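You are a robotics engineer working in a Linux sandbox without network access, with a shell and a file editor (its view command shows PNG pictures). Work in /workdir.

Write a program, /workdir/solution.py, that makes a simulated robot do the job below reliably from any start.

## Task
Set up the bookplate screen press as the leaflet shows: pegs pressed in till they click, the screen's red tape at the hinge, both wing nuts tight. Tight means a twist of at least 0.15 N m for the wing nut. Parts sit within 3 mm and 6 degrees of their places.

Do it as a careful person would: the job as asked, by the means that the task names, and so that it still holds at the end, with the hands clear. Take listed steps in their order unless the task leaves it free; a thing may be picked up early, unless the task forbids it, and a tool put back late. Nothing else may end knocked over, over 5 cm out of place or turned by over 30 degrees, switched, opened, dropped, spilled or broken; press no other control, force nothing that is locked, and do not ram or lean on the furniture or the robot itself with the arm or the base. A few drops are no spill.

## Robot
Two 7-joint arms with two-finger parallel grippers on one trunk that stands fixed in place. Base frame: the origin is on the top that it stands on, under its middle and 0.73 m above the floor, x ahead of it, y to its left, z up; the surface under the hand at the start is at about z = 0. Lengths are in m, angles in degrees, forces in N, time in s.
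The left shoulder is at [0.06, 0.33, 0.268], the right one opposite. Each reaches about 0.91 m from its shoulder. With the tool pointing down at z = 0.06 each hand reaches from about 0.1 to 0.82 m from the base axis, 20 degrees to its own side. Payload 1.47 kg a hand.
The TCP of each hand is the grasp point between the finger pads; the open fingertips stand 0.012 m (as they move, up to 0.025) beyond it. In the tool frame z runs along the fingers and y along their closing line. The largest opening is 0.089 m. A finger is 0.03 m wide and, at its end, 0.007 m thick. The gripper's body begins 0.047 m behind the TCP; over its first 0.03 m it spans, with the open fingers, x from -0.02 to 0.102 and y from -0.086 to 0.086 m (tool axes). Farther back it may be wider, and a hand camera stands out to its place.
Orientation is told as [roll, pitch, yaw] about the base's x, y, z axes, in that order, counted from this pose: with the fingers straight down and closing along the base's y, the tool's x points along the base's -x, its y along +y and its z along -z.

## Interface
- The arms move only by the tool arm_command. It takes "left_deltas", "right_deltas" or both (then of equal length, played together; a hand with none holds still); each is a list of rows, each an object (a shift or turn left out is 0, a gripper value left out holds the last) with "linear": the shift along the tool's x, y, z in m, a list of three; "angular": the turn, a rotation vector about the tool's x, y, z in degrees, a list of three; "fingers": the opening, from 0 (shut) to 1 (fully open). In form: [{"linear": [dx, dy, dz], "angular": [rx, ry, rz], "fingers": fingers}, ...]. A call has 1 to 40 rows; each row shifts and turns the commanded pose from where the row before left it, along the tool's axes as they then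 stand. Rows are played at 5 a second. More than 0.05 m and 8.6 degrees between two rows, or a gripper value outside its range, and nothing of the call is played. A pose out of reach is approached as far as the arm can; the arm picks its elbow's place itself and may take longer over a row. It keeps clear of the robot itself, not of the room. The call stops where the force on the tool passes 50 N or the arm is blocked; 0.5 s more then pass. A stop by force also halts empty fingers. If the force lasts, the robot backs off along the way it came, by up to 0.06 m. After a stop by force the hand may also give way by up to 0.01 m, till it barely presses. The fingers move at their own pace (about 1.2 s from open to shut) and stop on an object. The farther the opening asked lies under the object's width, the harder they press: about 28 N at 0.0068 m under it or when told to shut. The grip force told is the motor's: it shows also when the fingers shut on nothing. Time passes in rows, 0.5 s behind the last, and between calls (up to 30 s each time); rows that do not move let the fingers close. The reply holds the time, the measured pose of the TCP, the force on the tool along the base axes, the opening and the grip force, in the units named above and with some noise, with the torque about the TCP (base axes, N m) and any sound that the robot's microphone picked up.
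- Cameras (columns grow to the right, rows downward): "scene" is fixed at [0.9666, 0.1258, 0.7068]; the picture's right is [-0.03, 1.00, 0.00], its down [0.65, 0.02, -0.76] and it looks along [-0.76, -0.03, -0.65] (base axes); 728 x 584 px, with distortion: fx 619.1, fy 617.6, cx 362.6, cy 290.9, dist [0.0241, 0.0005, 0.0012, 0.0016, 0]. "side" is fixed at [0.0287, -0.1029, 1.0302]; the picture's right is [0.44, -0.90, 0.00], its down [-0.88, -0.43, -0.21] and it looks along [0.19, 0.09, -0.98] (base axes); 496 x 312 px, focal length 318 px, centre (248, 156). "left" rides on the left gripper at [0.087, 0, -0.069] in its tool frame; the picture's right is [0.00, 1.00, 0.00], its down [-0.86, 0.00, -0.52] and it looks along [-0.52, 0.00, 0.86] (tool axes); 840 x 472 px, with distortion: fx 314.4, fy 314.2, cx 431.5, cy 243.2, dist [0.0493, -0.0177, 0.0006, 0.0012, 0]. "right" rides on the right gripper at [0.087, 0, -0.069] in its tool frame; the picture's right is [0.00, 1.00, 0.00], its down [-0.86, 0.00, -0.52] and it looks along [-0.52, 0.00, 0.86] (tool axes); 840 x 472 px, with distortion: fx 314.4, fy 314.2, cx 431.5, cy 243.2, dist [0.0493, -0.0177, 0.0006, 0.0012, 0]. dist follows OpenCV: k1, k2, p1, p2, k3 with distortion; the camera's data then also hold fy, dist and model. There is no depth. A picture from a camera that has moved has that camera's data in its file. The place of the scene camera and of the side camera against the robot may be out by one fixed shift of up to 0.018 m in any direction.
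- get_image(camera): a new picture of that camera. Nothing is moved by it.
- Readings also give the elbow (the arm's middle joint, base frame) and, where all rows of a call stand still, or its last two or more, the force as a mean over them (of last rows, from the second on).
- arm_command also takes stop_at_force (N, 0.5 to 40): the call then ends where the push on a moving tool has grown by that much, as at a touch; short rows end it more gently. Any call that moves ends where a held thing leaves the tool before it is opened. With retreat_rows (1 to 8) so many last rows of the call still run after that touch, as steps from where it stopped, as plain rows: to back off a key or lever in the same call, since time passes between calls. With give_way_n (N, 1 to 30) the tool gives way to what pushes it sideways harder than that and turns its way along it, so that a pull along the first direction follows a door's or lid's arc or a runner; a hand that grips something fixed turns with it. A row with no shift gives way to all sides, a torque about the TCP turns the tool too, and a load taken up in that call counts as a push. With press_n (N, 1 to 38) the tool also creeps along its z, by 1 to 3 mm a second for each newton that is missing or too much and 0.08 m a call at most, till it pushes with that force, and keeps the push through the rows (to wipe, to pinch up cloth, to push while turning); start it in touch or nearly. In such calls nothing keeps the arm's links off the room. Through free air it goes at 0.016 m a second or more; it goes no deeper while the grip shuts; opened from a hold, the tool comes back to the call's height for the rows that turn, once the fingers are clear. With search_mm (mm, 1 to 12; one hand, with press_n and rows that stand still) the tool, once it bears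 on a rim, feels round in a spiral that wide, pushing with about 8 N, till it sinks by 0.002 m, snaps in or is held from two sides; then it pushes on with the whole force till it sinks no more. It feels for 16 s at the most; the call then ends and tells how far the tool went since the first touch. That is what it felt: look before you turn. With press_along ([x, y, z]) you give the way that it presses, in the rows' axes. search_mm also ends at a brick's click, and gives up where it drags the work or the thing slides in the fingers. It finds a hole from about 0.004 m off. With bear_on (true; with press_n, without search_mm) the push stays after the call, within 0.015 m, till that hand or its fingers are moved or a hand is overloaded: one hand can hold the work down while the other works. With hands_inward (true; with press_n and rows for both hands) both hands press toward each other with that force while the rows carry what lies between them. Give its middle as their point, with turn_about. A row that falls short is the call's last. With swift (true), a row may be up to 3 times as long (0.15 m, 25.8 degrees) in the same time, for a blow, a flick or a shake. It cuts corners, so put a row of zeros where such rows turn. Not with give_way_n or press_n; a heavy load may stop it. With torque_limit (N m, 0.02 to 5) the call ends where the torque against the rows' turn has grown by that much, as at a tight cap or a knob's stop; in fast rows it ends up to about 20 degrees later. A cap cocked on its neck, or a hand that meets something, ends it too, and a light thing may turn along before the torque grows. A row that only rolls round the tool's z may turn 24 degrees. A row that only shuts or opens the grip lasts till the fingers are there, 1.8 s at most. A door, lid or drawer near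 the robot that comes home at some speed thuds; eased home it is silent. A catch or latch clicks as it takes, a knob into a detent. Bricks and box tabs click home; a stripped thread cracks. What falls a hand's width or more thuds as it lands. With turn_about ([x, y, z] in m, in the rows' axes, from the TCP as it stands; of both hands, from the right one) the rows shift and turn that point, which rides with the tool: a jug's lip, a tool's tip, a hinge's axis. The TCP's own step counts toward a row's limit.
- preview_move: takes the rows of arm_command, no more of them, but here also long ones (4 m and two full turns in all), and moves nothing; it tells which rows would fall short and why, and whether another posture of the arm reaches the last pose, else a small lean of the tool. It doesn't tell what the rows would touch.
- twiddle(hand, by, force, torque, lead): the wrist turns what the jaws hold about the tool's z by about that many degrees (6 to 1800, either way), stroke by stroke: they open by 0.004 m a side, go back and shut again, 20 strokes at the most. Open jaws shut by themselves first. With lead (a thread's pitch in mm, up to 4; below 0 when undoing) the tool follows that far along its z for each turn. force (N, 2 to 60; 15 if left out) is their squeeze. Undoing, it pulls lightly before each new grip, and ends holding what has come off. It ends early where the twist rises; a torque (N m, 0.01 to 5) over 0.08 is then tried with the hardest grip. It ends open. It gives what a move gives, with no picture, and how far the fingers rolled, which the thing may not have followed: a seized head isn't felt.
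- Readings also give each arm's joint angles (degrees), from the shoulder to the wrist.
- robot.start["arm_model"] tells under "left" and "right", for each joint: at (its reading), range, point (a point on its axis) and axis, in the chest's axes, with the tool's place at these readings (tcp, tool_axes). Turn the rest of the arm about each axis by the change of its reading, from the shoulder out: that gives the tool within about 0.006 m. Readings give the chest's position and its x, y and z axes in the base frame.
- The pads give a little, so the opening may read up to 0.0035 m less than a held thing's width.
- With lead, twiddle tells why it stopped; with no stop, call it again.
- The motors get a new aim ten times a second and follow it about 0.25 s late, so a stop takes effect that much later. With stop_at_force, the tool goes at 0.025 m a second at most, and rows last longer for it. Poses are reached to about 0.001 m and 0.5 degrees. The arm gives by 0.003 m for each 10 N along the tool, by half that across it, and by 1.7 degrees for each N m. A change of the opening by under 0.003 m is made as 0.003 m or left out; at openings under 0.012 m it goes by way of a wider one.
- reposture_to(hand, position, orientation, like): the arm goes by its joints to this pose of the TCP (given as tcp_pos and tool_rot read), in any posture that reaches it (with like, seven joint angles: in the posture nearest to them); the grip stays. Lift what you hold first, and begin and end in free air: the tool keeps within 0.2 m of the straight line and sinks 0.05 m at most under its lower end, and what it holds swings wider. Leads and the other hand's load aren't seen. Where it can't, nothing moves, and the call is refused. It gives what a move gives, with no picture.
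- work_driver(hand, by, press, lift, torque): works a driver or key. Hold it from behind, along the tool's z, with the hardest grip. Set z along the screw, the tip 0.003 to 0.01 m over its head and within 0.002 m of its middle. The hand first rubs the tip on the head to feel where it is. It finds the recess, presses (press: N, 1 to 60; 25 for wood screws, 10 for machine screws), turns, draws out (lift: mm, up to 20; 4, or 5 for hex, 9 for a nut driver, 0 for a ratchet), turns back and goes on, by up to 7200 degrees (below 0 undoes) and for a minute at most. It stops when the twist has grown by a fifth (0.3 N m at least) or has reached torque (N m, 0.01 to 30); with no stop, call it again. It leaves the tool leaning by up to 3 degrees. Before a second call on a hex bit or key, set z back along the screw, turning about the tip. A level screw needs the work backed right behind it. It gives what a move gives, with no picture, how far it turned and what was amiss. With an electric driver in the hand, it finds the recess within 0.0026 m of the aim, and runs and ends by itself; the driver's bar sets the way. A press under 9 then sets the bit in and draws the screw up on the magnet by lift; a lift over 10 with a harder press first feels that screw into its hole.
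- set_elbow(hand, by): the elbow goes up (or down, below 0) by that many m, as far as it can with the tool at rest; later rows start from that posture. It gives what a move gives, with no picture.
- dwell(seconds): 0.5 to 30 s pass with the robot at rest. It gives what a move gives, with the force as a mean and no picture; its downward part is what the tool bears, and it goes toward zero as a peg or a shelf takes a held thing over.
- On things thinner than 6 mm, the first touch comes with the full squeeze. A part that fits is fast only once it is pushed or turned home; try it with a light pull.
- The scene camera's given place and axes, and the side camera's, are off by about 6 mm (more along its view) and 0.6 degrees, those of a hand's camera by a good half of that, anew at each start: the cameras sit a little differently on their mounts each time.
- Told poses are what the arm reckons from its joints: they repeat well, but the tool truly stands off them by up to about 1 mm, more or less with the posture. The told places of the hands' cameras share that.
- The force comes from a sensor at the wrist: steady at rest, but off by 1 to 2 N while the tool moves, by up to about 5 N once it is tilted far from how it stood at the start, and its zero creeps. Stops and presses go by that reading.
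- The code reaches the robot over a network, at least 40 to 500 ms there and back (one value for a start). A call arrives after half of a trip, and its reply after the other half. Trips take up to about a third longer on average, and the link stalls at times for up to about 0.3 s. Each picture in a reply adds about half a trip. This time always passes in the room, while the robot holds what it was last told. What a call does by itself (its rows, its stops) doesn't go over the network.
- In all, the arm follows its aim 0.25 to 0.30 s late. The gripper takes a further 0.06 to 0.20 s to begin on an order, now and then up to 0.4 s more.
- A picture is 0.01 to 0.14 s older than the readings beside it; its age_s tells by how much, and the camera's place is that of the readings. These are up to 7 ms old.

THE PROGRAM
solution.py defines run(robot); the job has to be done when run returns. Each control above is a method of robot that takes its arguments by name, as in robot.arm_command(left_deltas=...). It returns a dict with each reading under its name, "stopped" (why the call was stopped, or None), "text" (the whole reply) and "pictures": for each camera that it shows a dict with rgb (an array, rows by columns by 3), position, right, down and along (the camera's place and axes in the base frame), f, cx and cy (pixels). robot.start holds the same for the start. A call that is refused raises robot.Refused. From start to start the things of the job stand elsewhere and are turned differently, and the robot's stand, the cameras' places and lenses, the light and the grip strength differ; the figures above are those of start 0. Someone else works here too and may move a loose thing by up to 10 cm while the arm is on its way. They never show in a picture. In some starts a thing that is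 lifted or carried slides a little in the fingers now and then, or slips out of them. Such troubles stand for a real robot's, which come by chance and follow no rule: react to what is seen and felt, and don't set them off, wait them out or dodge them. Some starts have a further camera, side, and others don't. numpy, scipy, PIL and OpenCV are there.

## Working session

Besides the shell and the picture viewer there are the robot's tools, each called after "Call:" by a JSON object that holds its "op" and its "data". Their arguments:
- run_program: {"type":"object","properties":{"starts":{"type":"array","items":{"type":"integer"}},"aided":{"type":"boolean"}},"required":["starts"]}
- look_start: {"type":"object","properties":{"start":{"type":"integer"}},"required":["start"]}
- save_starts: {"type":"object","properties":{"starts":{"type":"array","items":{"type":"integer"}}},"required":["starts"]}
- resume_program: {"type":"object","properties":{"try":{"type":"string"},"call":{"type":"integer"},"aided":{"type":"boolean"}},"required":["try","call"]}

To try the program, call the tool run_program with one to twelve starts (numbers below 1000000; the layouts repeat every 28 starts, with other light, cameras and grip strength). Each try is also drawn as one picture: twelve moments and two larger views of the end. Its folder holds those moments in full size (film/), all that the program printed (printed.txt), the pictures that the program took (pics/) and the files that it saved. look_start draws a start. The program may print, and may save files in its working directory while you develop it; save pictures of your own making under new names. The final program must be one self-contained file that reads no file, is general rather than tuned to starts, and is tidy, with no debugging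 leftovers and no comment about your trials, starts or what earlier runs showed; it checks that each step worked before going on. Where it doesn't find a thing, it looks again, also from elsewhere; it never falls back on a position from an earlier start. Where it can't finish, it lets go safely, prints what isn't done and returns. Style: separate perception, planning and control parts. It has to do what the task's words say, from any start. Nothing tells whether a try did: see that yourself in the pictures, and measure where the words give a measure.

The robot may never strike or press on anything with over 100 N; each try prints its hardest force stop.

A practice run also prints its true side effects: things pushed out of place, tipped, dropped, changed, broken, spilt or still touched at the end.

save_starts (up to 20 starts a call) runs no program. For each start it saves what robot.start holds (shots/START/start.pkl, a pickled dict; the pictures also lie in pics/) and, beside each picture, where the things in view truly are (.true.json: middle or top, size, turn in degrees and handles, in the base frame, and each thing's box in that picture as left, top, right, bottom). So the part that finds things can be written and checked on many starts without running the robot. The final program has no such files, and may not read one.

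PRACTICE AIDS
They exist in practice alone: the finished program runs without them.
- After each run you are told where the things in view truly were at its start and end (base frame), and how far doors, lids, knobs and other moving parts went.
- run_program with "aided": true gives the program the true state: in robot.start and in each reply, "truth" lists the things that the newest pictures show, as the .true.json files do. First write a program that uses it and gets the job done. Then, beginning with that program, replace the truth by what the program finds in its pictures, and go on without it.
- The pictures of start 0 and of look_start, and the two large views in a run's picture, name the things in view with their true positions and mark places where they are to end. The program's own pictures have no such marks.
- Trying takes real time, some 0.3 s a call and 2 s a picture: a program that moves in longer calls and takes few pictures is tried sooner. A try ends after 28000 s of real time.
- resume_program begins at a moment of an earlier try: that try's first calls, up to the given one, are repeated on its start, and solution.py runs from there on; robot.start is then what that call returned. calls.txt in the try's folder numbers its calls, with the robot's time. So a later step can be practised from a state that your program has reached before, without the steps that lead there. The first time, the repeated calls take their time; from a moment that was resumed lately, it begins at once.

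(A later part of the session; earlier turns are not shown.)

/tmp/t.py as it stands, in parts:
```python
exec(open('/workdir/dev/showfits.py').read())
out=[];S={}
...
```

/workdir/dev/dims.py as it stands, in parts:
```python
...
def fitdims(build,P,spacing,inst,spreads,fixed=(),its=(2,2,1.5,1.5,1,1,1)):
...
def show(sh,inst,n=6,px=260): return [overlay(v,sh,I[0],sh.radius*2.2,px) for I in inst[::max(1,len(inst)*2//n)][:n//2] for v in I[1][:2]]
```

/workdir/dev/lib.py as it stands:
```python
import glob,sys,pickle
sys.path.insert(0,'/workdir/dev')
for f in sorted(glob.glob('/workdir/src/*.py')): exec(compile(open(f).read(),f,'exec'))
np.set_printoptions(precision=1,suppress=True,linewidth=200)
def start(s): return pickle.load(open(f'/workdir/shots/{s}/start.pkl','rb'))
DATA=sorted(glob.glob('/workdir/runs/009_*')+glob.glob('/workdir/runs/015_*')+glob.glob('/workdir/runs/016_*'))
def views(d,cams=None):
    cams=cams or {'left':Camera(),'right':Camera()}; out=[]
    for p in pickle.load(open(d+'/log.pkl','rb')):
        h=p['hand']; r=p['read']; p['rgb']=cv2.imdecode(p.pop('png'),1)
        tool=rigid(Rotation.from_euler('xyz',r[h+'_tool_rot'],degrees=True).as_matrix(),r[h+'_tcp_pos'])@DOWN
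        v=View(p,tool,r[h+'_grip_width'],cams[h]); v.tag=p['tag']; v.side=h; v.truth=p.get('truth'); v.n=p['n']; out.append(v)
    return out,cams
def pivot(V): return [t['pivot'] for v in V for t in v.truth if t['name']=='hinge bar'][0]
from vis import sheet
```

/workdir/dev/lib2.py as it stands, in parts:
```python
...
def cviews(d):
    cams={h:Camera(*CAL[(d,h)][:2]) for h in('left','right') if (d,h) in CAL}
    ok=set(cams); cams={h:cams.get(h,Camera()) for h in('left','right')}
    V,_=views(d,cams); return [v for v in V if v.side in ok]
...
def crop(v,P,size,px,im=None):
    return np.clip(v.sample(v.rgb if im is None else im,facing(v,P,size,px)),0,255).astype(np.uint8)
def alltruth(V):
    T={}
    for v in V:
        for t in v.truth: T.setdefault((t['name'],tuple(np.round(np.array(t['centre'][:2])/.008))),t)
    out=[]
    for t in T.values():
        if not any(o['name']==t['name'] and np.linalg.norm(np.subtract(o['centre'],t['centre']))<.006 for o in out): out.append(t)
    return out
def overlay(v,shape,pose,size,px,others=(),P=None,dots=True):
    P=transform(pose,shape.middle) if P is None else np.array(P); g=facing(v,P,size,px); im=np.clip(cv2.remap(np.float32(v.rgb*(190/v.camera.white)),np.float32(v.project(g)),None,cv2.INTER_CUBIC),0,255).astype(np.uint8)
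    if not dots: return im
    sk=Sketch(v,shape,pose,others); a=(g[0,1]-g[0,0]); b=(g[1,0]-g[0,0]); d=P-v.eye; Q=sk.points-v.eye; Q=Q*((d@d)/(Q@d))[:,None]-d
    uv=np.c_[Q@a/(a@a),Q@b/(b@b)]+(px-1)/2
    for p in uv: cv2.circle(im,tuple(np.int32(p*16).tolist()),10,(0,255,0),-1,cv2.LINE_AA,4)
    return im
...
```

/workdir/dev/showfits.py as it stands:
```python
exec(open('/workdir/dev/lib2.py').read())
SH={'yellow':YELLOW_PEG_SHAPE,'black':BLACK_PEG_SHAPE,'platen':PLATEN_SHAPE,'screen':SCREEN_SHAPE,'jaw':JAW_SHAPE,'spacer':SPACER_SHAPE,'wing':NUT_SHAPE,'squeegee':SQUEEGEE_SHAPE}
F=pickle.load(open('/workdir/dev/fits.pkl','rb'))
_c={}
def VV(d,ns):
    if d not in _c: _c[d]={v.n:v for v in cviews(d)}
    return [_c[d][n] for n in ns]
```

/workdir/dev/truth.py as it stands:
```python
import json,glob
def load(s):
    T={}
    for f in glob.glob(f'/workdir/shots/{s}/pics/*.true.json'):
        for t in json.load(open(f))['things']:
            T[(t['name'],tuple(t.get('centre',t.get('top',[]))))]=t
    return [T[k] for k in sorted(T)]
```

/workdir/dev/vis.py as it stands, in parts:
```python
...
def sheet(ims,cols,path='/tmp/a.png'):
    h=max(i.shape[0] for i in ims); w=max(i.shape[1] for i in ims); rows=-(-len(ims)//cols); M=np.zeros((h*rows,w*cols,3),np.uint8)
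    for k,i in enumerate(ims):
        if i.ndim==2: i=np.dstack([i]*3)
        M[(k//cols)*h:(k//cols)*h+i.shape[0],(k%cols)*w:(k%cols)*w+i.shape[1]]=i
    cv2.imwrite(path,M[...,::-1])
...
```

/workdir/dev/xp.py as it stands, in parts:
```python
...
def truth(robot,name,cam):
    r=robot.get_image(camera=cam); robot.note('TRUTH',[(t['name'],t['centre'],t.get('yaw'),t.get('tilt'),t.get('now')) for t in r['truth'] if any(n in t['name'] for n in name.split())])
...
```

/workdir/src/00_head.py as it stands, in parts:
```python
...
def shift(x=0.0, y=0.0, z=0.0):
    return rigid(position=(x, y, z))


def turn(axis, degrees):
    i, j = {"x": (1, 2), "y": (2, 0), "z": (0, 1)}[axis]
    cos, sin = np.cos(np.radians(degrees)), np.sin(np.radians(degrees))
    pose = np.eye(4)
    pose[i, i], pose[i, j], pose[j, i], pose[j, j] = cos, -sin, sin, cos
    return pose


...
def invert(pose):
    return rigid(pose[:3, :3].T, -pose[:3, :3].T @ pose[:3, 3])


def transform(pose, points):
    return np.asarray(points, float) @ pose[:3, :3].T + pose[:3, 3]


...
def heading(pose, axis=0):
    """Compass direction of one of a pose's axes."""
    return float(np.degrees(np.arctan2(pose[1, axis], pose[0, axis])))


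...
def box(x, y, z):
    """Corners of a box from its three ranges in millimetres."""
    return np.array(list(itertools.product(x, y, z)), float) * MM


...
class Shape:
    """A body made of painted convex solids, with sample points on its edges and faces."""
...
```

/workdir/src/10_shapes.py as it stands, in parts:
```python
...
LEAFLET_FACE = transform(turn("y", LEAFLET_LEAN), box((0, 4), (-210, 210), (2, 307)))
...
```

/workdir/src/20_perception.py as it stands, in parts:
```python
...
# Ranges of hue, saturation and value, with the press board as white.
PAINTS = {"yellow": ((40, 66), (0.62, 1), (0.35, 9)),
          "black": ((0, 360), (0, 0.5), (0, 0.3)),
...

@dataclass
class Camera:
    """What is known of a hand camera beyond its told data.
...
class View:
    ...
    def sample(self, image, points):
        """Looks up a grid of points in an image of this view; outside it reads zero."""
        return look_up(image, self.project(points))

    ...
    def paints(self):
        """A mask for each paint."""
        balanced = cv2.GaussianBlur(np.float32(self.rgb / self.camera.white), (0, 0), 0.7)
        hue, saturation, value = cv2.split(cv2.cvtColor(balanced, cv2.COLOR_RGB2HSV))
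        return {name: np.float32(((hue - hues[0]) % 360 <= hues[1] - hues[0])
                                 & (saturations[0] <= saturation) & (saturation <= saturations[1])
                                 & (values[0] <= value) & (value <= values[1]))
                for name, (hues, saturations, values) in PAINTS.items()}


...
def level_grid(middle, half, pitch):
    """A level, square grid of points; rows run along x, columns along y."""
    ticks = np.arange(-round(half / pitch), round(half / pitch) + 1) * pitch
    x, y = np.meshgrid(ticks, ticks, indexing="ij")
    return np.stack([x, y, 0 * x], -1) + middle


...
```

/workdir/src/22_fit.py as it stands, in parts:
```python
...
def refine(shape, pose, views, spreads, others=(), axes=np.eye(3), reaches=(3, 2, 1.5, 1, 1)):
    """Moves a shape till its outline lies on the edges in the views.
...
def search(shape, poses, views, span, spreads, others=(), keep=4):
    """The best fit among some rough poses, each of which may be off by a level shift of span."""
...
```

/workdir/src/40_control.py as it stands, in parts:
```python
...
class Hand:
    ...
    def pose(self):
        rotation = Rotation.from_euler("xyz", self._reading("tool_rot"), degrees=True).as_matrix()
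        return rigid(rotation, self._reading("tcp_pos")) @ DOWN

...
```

```bash
cd /workdir; sed -i 's/return {name: np.float32(((hue/return {name: np.uint8(((hue/' src/20_perception.py
python3 - <<'E'
s=open('dev/showfits.py').read()
s=s.replace("    if d not in _c: _c[d]=","    if d not in _c and len(_c)>=KEEP: _c.clear()\n    if d not in _c: _c[d]=").replace("_c={}","_c={};KEEP=1")
open('dev/showfits.py','w').write(s)
E
ulimit -v 6000000; time python3 /tmp/t.py
```

```text
('jaw', 'red') 4455 H [-6. -3.  1.  5.  8.] S [0.37 0.45 0.68 0.88 0.92] V [0.28 0.46 0.88 1.   1.06]
('around', '') 100676 H [ 15.  23.  28. 196. 272.] S [0.02 0.23 0.41 0.55 0.69] V [0.22 0.43 0.67 0.98 1.11]
('platen', 'teal') 3884 H [191. 194. 197. 198. 199.] S [0.36 0.44 0.52 0.57 0.61] V [0.23 0.55 0.93 0.99 1.02]
('screen', 'pine') 3834 H [26. 30. 38. 43. 44.] S [0.24 0.31 0.42 0.56 0.63] V [0.23 0.39 0.96 1.1  1.15]
('screen', 'blue') 3507 H [ 85. 212. 219. 221. 224.] S [0.05 0.24 0.56 0.63 0.67] V [0.37 0.54 0.86 1.05 1.13]
('screen', 'red') 257 H [-2. -1.  0. 10. 25.] S [0.39 0.6  0.68 0.74 0.76] V [0.84 0.86 0.96 1.06 1.09]
('wing', 'steel') 1485 H [  9.  23. 221. 288. 350.] S [0.01 0.02 0.05 0.18 0.61] V [0.21 0.32 0.57 1.14 1.28]
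('squeegee', 'beech') 1295 H [ 20.  23.  26.  29. 233.] S [0.24 0.35 0.58 0.75 0.81] V [0.12 0.31 0.8  0.94 1.03]
('squeegee', 'orange') 269 H [19. 22. 29. 34. 35.] S [0.44 0.53 0.79 0.94 0.99] V [0.24 0.38 0.98 1.13 1.14]
('spacer', 'white') 598 H [  7.  23. 170. 244. 327.] S [0.   0.   0.03 0.16 0.48] V [0.07 0.33 1.07 1.24 1.29]
('black', 'black') 997 H [  6.  17. 232. 309. 354.] S [0.04 0.06 0.15 0.39 0.57] V [0.04 0.06 0.13 0.26 0.28]
('black', 'steel') 26 H [ 12.  35. 232. 255. 290.] S [0.01 0.02 0.05 0.25 0.26] V [0.19 0.2  0.57 1.01 1.13]
('yellow', 'yellow') 1046 H [36. 40. 46. 51. 53.] S [0.57 0.67 0.82 0.89 0.92] V [0.47 0.64 0.96 1.16 1.21]
('yellow', 'steel') 23 H [  8.  29. 228. 283. 328.] S [0.01 0.02 0.04 0.46 0.48] V [0.39 0.41 0.69 1.1  1.2 ]
yellow [0.61 0.71 0.81 0.88] [0.81 1.52 1.81]
black [0.1  0.61 0.78 0.91] [0.63 1.71 8.41]
platen [0.91 0.92 0.94 0.96] [0.51 0.73 0.87]
screen [0.85 0.87 0.89 0.91] [0.62 0.88 1.24]
jaw [0.71 0.75 0.81 0.86] [0.49 0.89 1.02]
spacer [0.81 0.88 0.94 0.97] [0.59 1.34 1.43]
wing [0.55 0.56 0.61 0.69] [0.57 1.35 2.04]
squeegee [0.34 0.56 0.74 0.82] [0.94 1.36 1.46]
real	0m23.809s
user	0m23.529s
sys	0m0.545s
```

```bash
cd /workdir
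cat > /tmp/t.py <<'E'
exec(open('/workdir/dev/lib2.py').read())
import truth
from collections import Counter
print(Counter((t['name'],tuple(t['size'])) for s in range(28) for t in truth.load(s)))
ims=[];
for name,size in(('peg rack',.25),('jaw rest',.18)):
  n=0
  for d in DATA[:8]:
    V=cviews(d); T=[t for t in alltruth(V) if t['name']==name]
    if not T: continue
    c=np.array(T[0]['centre']); ok=[v for v in V if v.sample(v.free,level_grid(c,.07,.02)).min()>.99]
    if ok and n<4: ims.append(crop(min(ok,key=lambda v:np.linalg.norm(v.eye-c)),c,size,390)); n+=1
V=cviews(DATA[8]); ims+=[cv2.resize(v.rgb,(390,219),interpolation=cv2.INTER_AREA) for v in V if v.tag=='survey'][:8]
sheet(ims,4)
E
python3 /tmp/t.py
```

```text
Traceback (most recent call last):
  File "/tmp/t.py", line 4, in <module>
    print(Counter((t['name'],tuple(t['size'])) for s in range(28) for t in truth.load(s)))
          ~~~~~~~^^^^^^^^^^^^^^^^^^^^^^^^^^^^^^^^^^^^^^^^^^^^^^^^^^^^^^^^^^^^^^^^^^^^^^^^
  File "/tmp/t.py", line 4, in <genexpr>
    print(Counter((t['name'],tuple(t['size'])) for s in range(28) for t in truth.load(s)))
                                   ~^^^^^^^^
KeyError: 'size'
```

View /tmp/a.png

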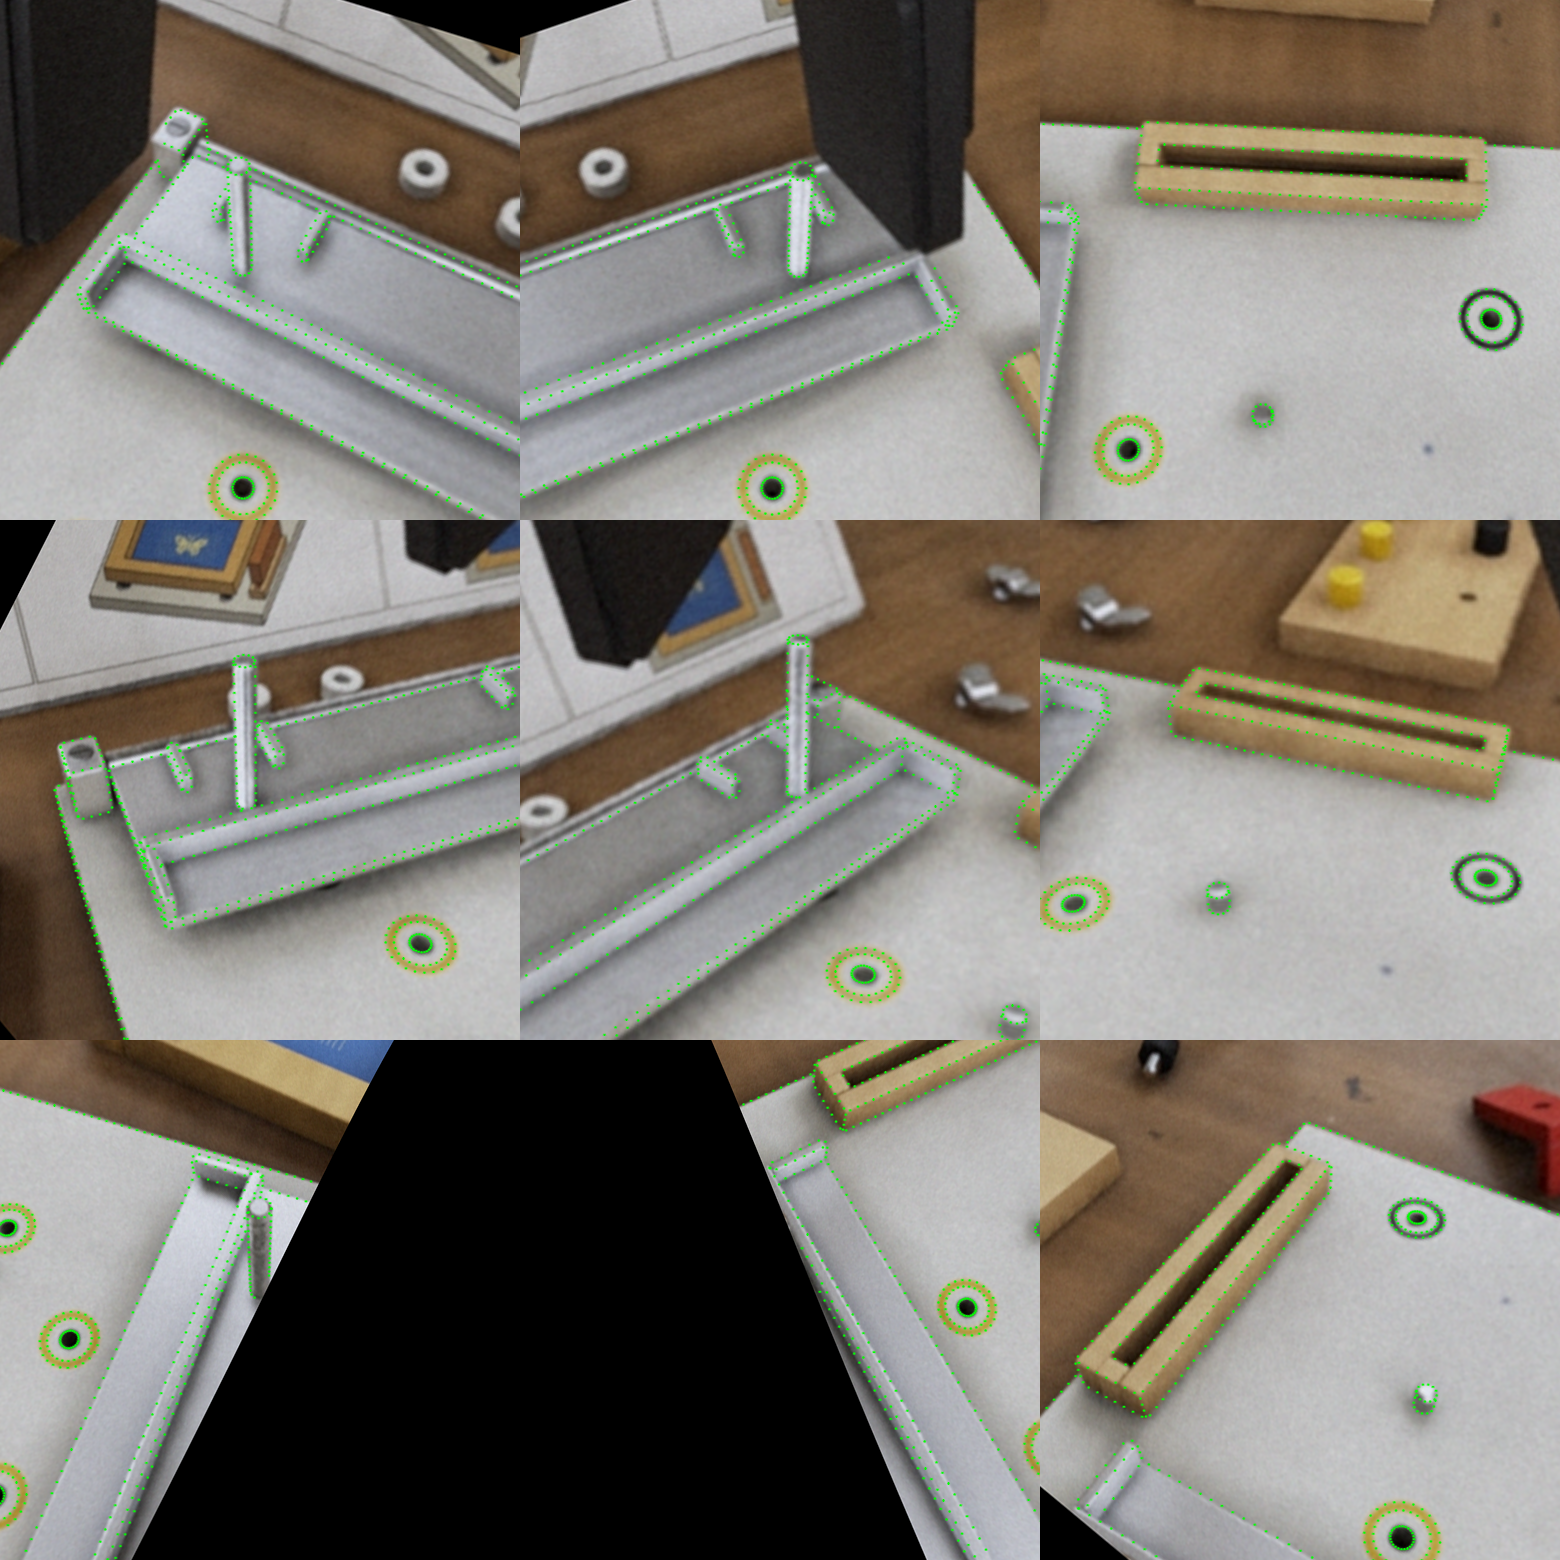

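```bash
cd /workdir; cat > /tmp/t.py <<'E'
exec(open('/workdir/dev/lib2.py').read())
import truth
from collections import Counter
print(Counter((t['name'],tuple(t.get('size',[]))) for s in range(28) for t in truth.load(s) if 'rack' in t['name'] or 'rest' in t['name'] or 'leaf' in t['name']))
ims=[];
for name,half,z in(('peg rack',.1,.014),('jaw rest',.1,.026)):
  n=0
  for d in DATA[:10]:
    V=cviews(d); T=[t for t in alltruth(V) if t['name']==name]
    if not T: continue
    c=np.array(T[0]['centre']); ok=[v for v in V if v.sample(v.free,level_grid(c,.07,.02)).min()>.99]
    if ok and n<3:
        v=min(ok,key=lambda v:np.linalg.norm(v.eye-c)); g=transform(shift(*c[:2],z)@turn('z',T[0]['yaw']),level_grid(np.zeros(3),half,.0005))
        im=v.sample(v.rgb,g).astype(np.uint8); im[::20,::20]=(0,255,0); im[200,:]//=2; im[:,200]//=2; ims.append(im); n+=1
        print(name,transform(invert(shift(*c[:2])@turn('z',T[0]['yaw'])),v.eye)*1e3)
sheet(ims,3)
E
python3 /tmp/t.py
```

```text
Counter({('black rest peg', (0.016, 0.016, 0.024)): 56, ('leaflet', (0.42, 0.193, 0.265)): 13, ('peg rack', (0.18, 0.116, 0.021)): 7})
peg rack [-184.2   47.8  135.1]
peg rack [100.2  22.2 157.8]
peg rack [136.5 -26.6 138.2]
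jaw rest [-61.   65.5 347.8]
jaw rest [ 56.5 229.1 230.4]
jaw rest [ 95.  190.4 240.6]
```

View /tmp/a.png

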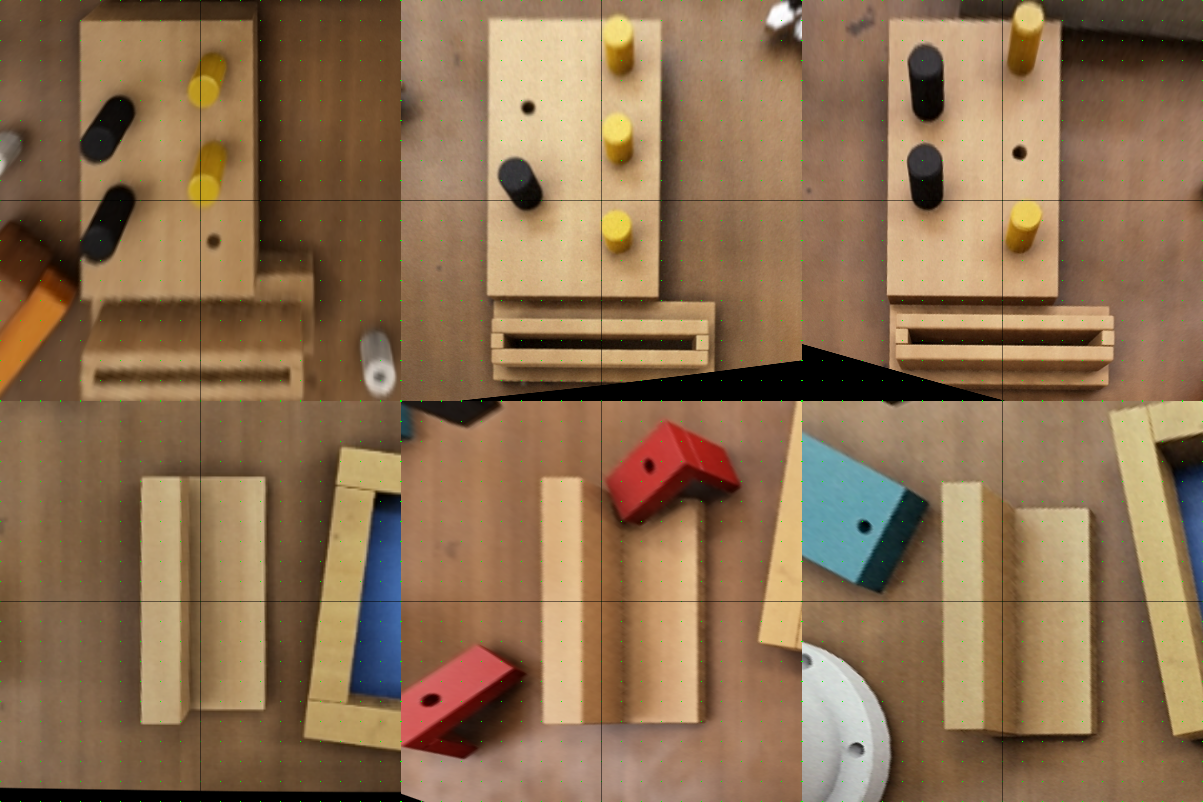

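```bash
cd /workdir; python3 - <<'E'
s=open('src/20_perception.py').read()
a=s.index('PAINTS = {'); b=s.index('@dataclass\nclass Camera')
s=s[:a]+'''PAINTS = {"yellow": ((38, 62), (0.62, 1), (0.4, 9)),
          "black": ((0, 360), (0, 0.45), (0, 0.3)),
          "red": ((345, 372), (0.35, 1), (0.25, 9)),
          "teal": ((180, 205), (0.25, 1), (0.2, 9)),
          "blue": ((206, 235), (0.25, 1), (0.2, 9)),
          "white": ((0, 360), (0, 0.18), (0.55, 9)),
          "steel": ((0, 360), (0, 0.22), (0.25, 9)),
          "pine": ((31, 48), (0.25, 0.62), (0.7, 9)),
          "beech": ((19, 31), (0.55, 1), (0.7, 9)),
          "orange": ((20, 38), (0.68, 1), (0.35, 9))}


'''+s[b:]
open('src/20_perception.py','w').write(s)
E
cat > /tmp/t.py <<'E'
exec(open('/workdir/dev/lib2.py').read())
ims=[];COL={'pine':(0,255,0),'beech':(255,0,255),'steel':(0,255,255),'black':(0,0,255),'yellow':(255,255,0),'red':(255,0,0)}
for d in DATA[1::2]:
    V=[v for v in cviews(d) if v.tag=='survey']; T=[t for t in alltruth(V) if 'squee' in t['name']]
    c=np.array(T[0]['centre']) if T else np.array([.3,0,0]); v=min(V,key=lambda v:np.linalg.norm(v.eye-c)+(v.sample(v.free,c[None,None])[0,0]<.9))
    im=np.clip(v.rgb*(190/v.camera.white),0,255).astype(np.uint8); m=im//3
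    for k,cc in COL.items(): m[v.paints[k]>0]=cc
    ims+=[cv2.resize(i,(420,236),interpolation=cv2.INTER_AREA) for i in(im,m)]
sheet(ims,4)
E
python3 /tmp/t.py
```

```text
(no output)
```

View /tmp/a.png

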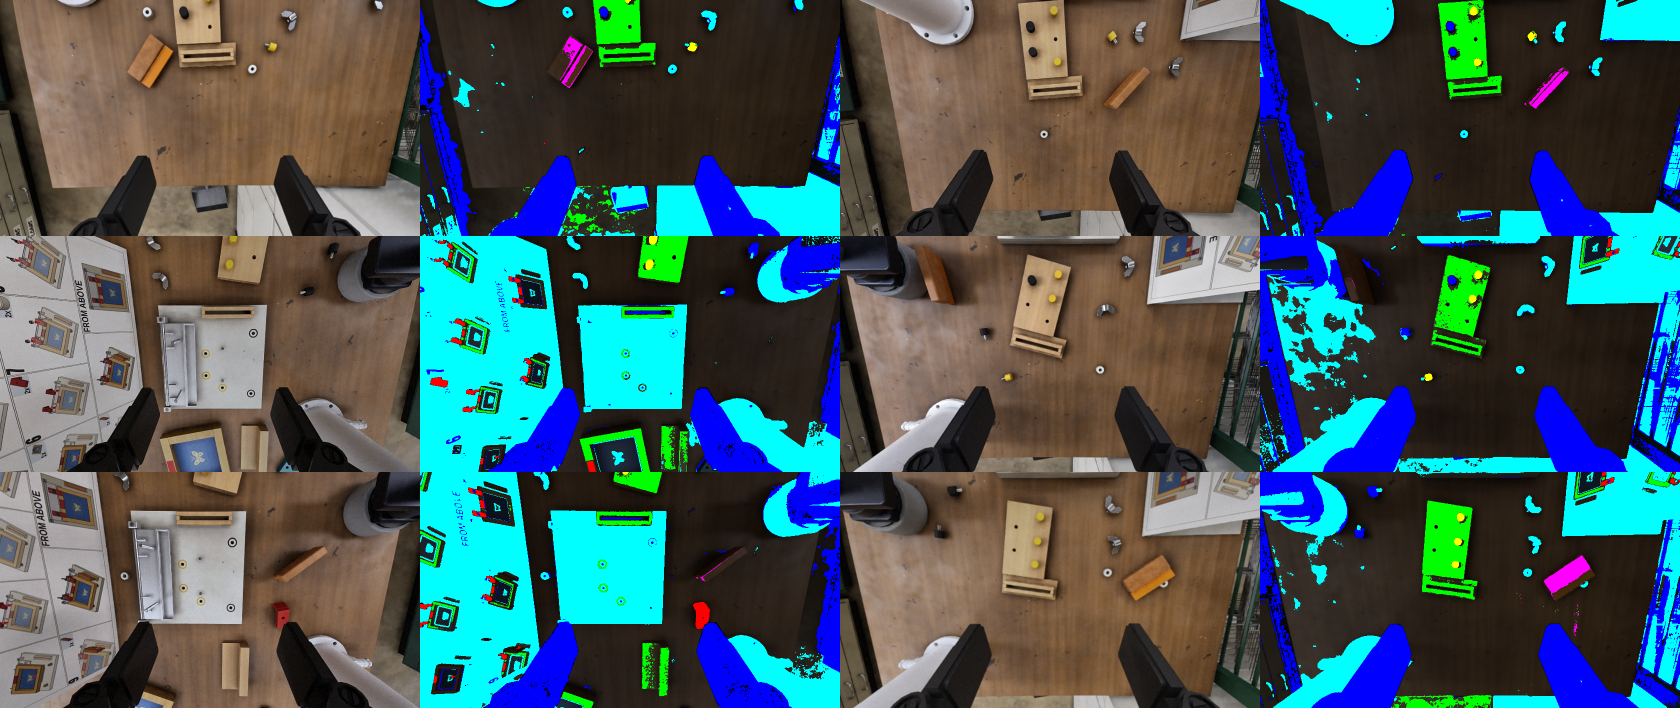

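```bash
cd /workdir; cat > /tmp/t.py <<'E'
exec(open('/workdir/dev/dims.py').read())
def gather(name,maxn=8):
    I=[]
    for d in DATA[:maxn]:
        V=cviews(d); T=[t for t in alltruth(V) if t['name']==name]
        if not T: continue
        c=np.array(T[0]['centre']); ok=[v for v in V if v.sample(v.free,level_grid(c,.06,.02)).mean()>.9]
        ok=sorted(ok,key=lambda v:np.linalg.norm(v.eye-c))[:4]
        if len(ok)>1: I.append([shift(*c[:2])@turn('z',T[0]['yaw']),ok])
    return I
S0=(3,3,.05,.05,.05,2)
I=gather('peg rack')
P,sh=fitdims(lambda a0,a1,b0,b1,h,c0,c1,d0,d1,g,e0,e1,f0,f1,k:[('pine',box((a0,a1),(b0,b1),(0,h))),('pine',box((c0,c1),(d0,d1),(0,g))),('pine',box((e0,e1),(f0,f1),(g,k)))],dict(a0=-90,a1=48,b0=-57,b1=29,h=14,c0=52,c1=90,d0=-54,d1=58,g=6,e0=61,e1=83,f0=-50,f1=54,k=21),4,I,S0,its=(4,3,2,2,1.5,1,1)); ims=show(sh,I,4,390)
I=gather('jaw rest')
P,sh=fitdims(lambda a,b0,b1,g,c,h:[('pine',box((-a,a),(b0,b1),(0,g))),('pine',box((-a,a),(b0,c),(g,h)))],dict(a=62,b0=-30,b1=30,g=6,c=-10,h=26),4,I,S0,its=(4,3,2,2,1.5,1,1)); ims+=show(sh,I,4,390)
del I
sh=Shape(8,('white',LEAFLET_FACE)); I=[]
for d in DATA[:8]:
    V=[v for v in cviews(d) if v.tag=='survey']; T=[t for t in alltruth(V) if t['name']=='leaflet']
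    if not T: continue
    t=T[0]; B=CAL[(d,'left')][2]
    f=search(sh,[B@shift(.067)@turn('z',y) for y in(-2,0,2)],V,.08,(10,20,.1,.1,.1,2)); f.pose=refine(sh,f.pose,V,(10,20,.1,.1,.1,2),reaches=(10,6,3,2,1))
    print(t['centre'],t['yaw'],(f.pose[:3,3]-t['centre'])*1e3,heading(f.pose),(f.pose[:3,3]-B[:3,3])*1e3,f.edge)
    if len(ims)<12: ims+=[overlay(v,sh,f.pose,.8,390) for v in V[:2]]
sheet(ims,4)
E
python3 /tmp/t.py
```

```text
{'a0': -91.0, 'a1': 47.0, 'b0': -58.0, 'b1': 28.0, 'h': 13.84, 'c0': 51.0, 'c1': 89.0, 'd0': -55.0, 'd1': 57.0, 'g': 4.53, 'e0': 60.0, 'e1': 82.0, 'f0': -51.0, 'f1': 53.0, 'k': 20.52} med 0.43
{'a': 62.07, 'b0': -31.0, 'b1': 29.0, 'g': 5.32, 'c': -11.0, 'h': 25.69} med 0.46
[0.571, 0.143, 0.133] -91.0 [ -95.5   -8.  -133.1] -1.218101165424521 [ 68.4 -44.2  -0. ] 0.9104459027452853
```

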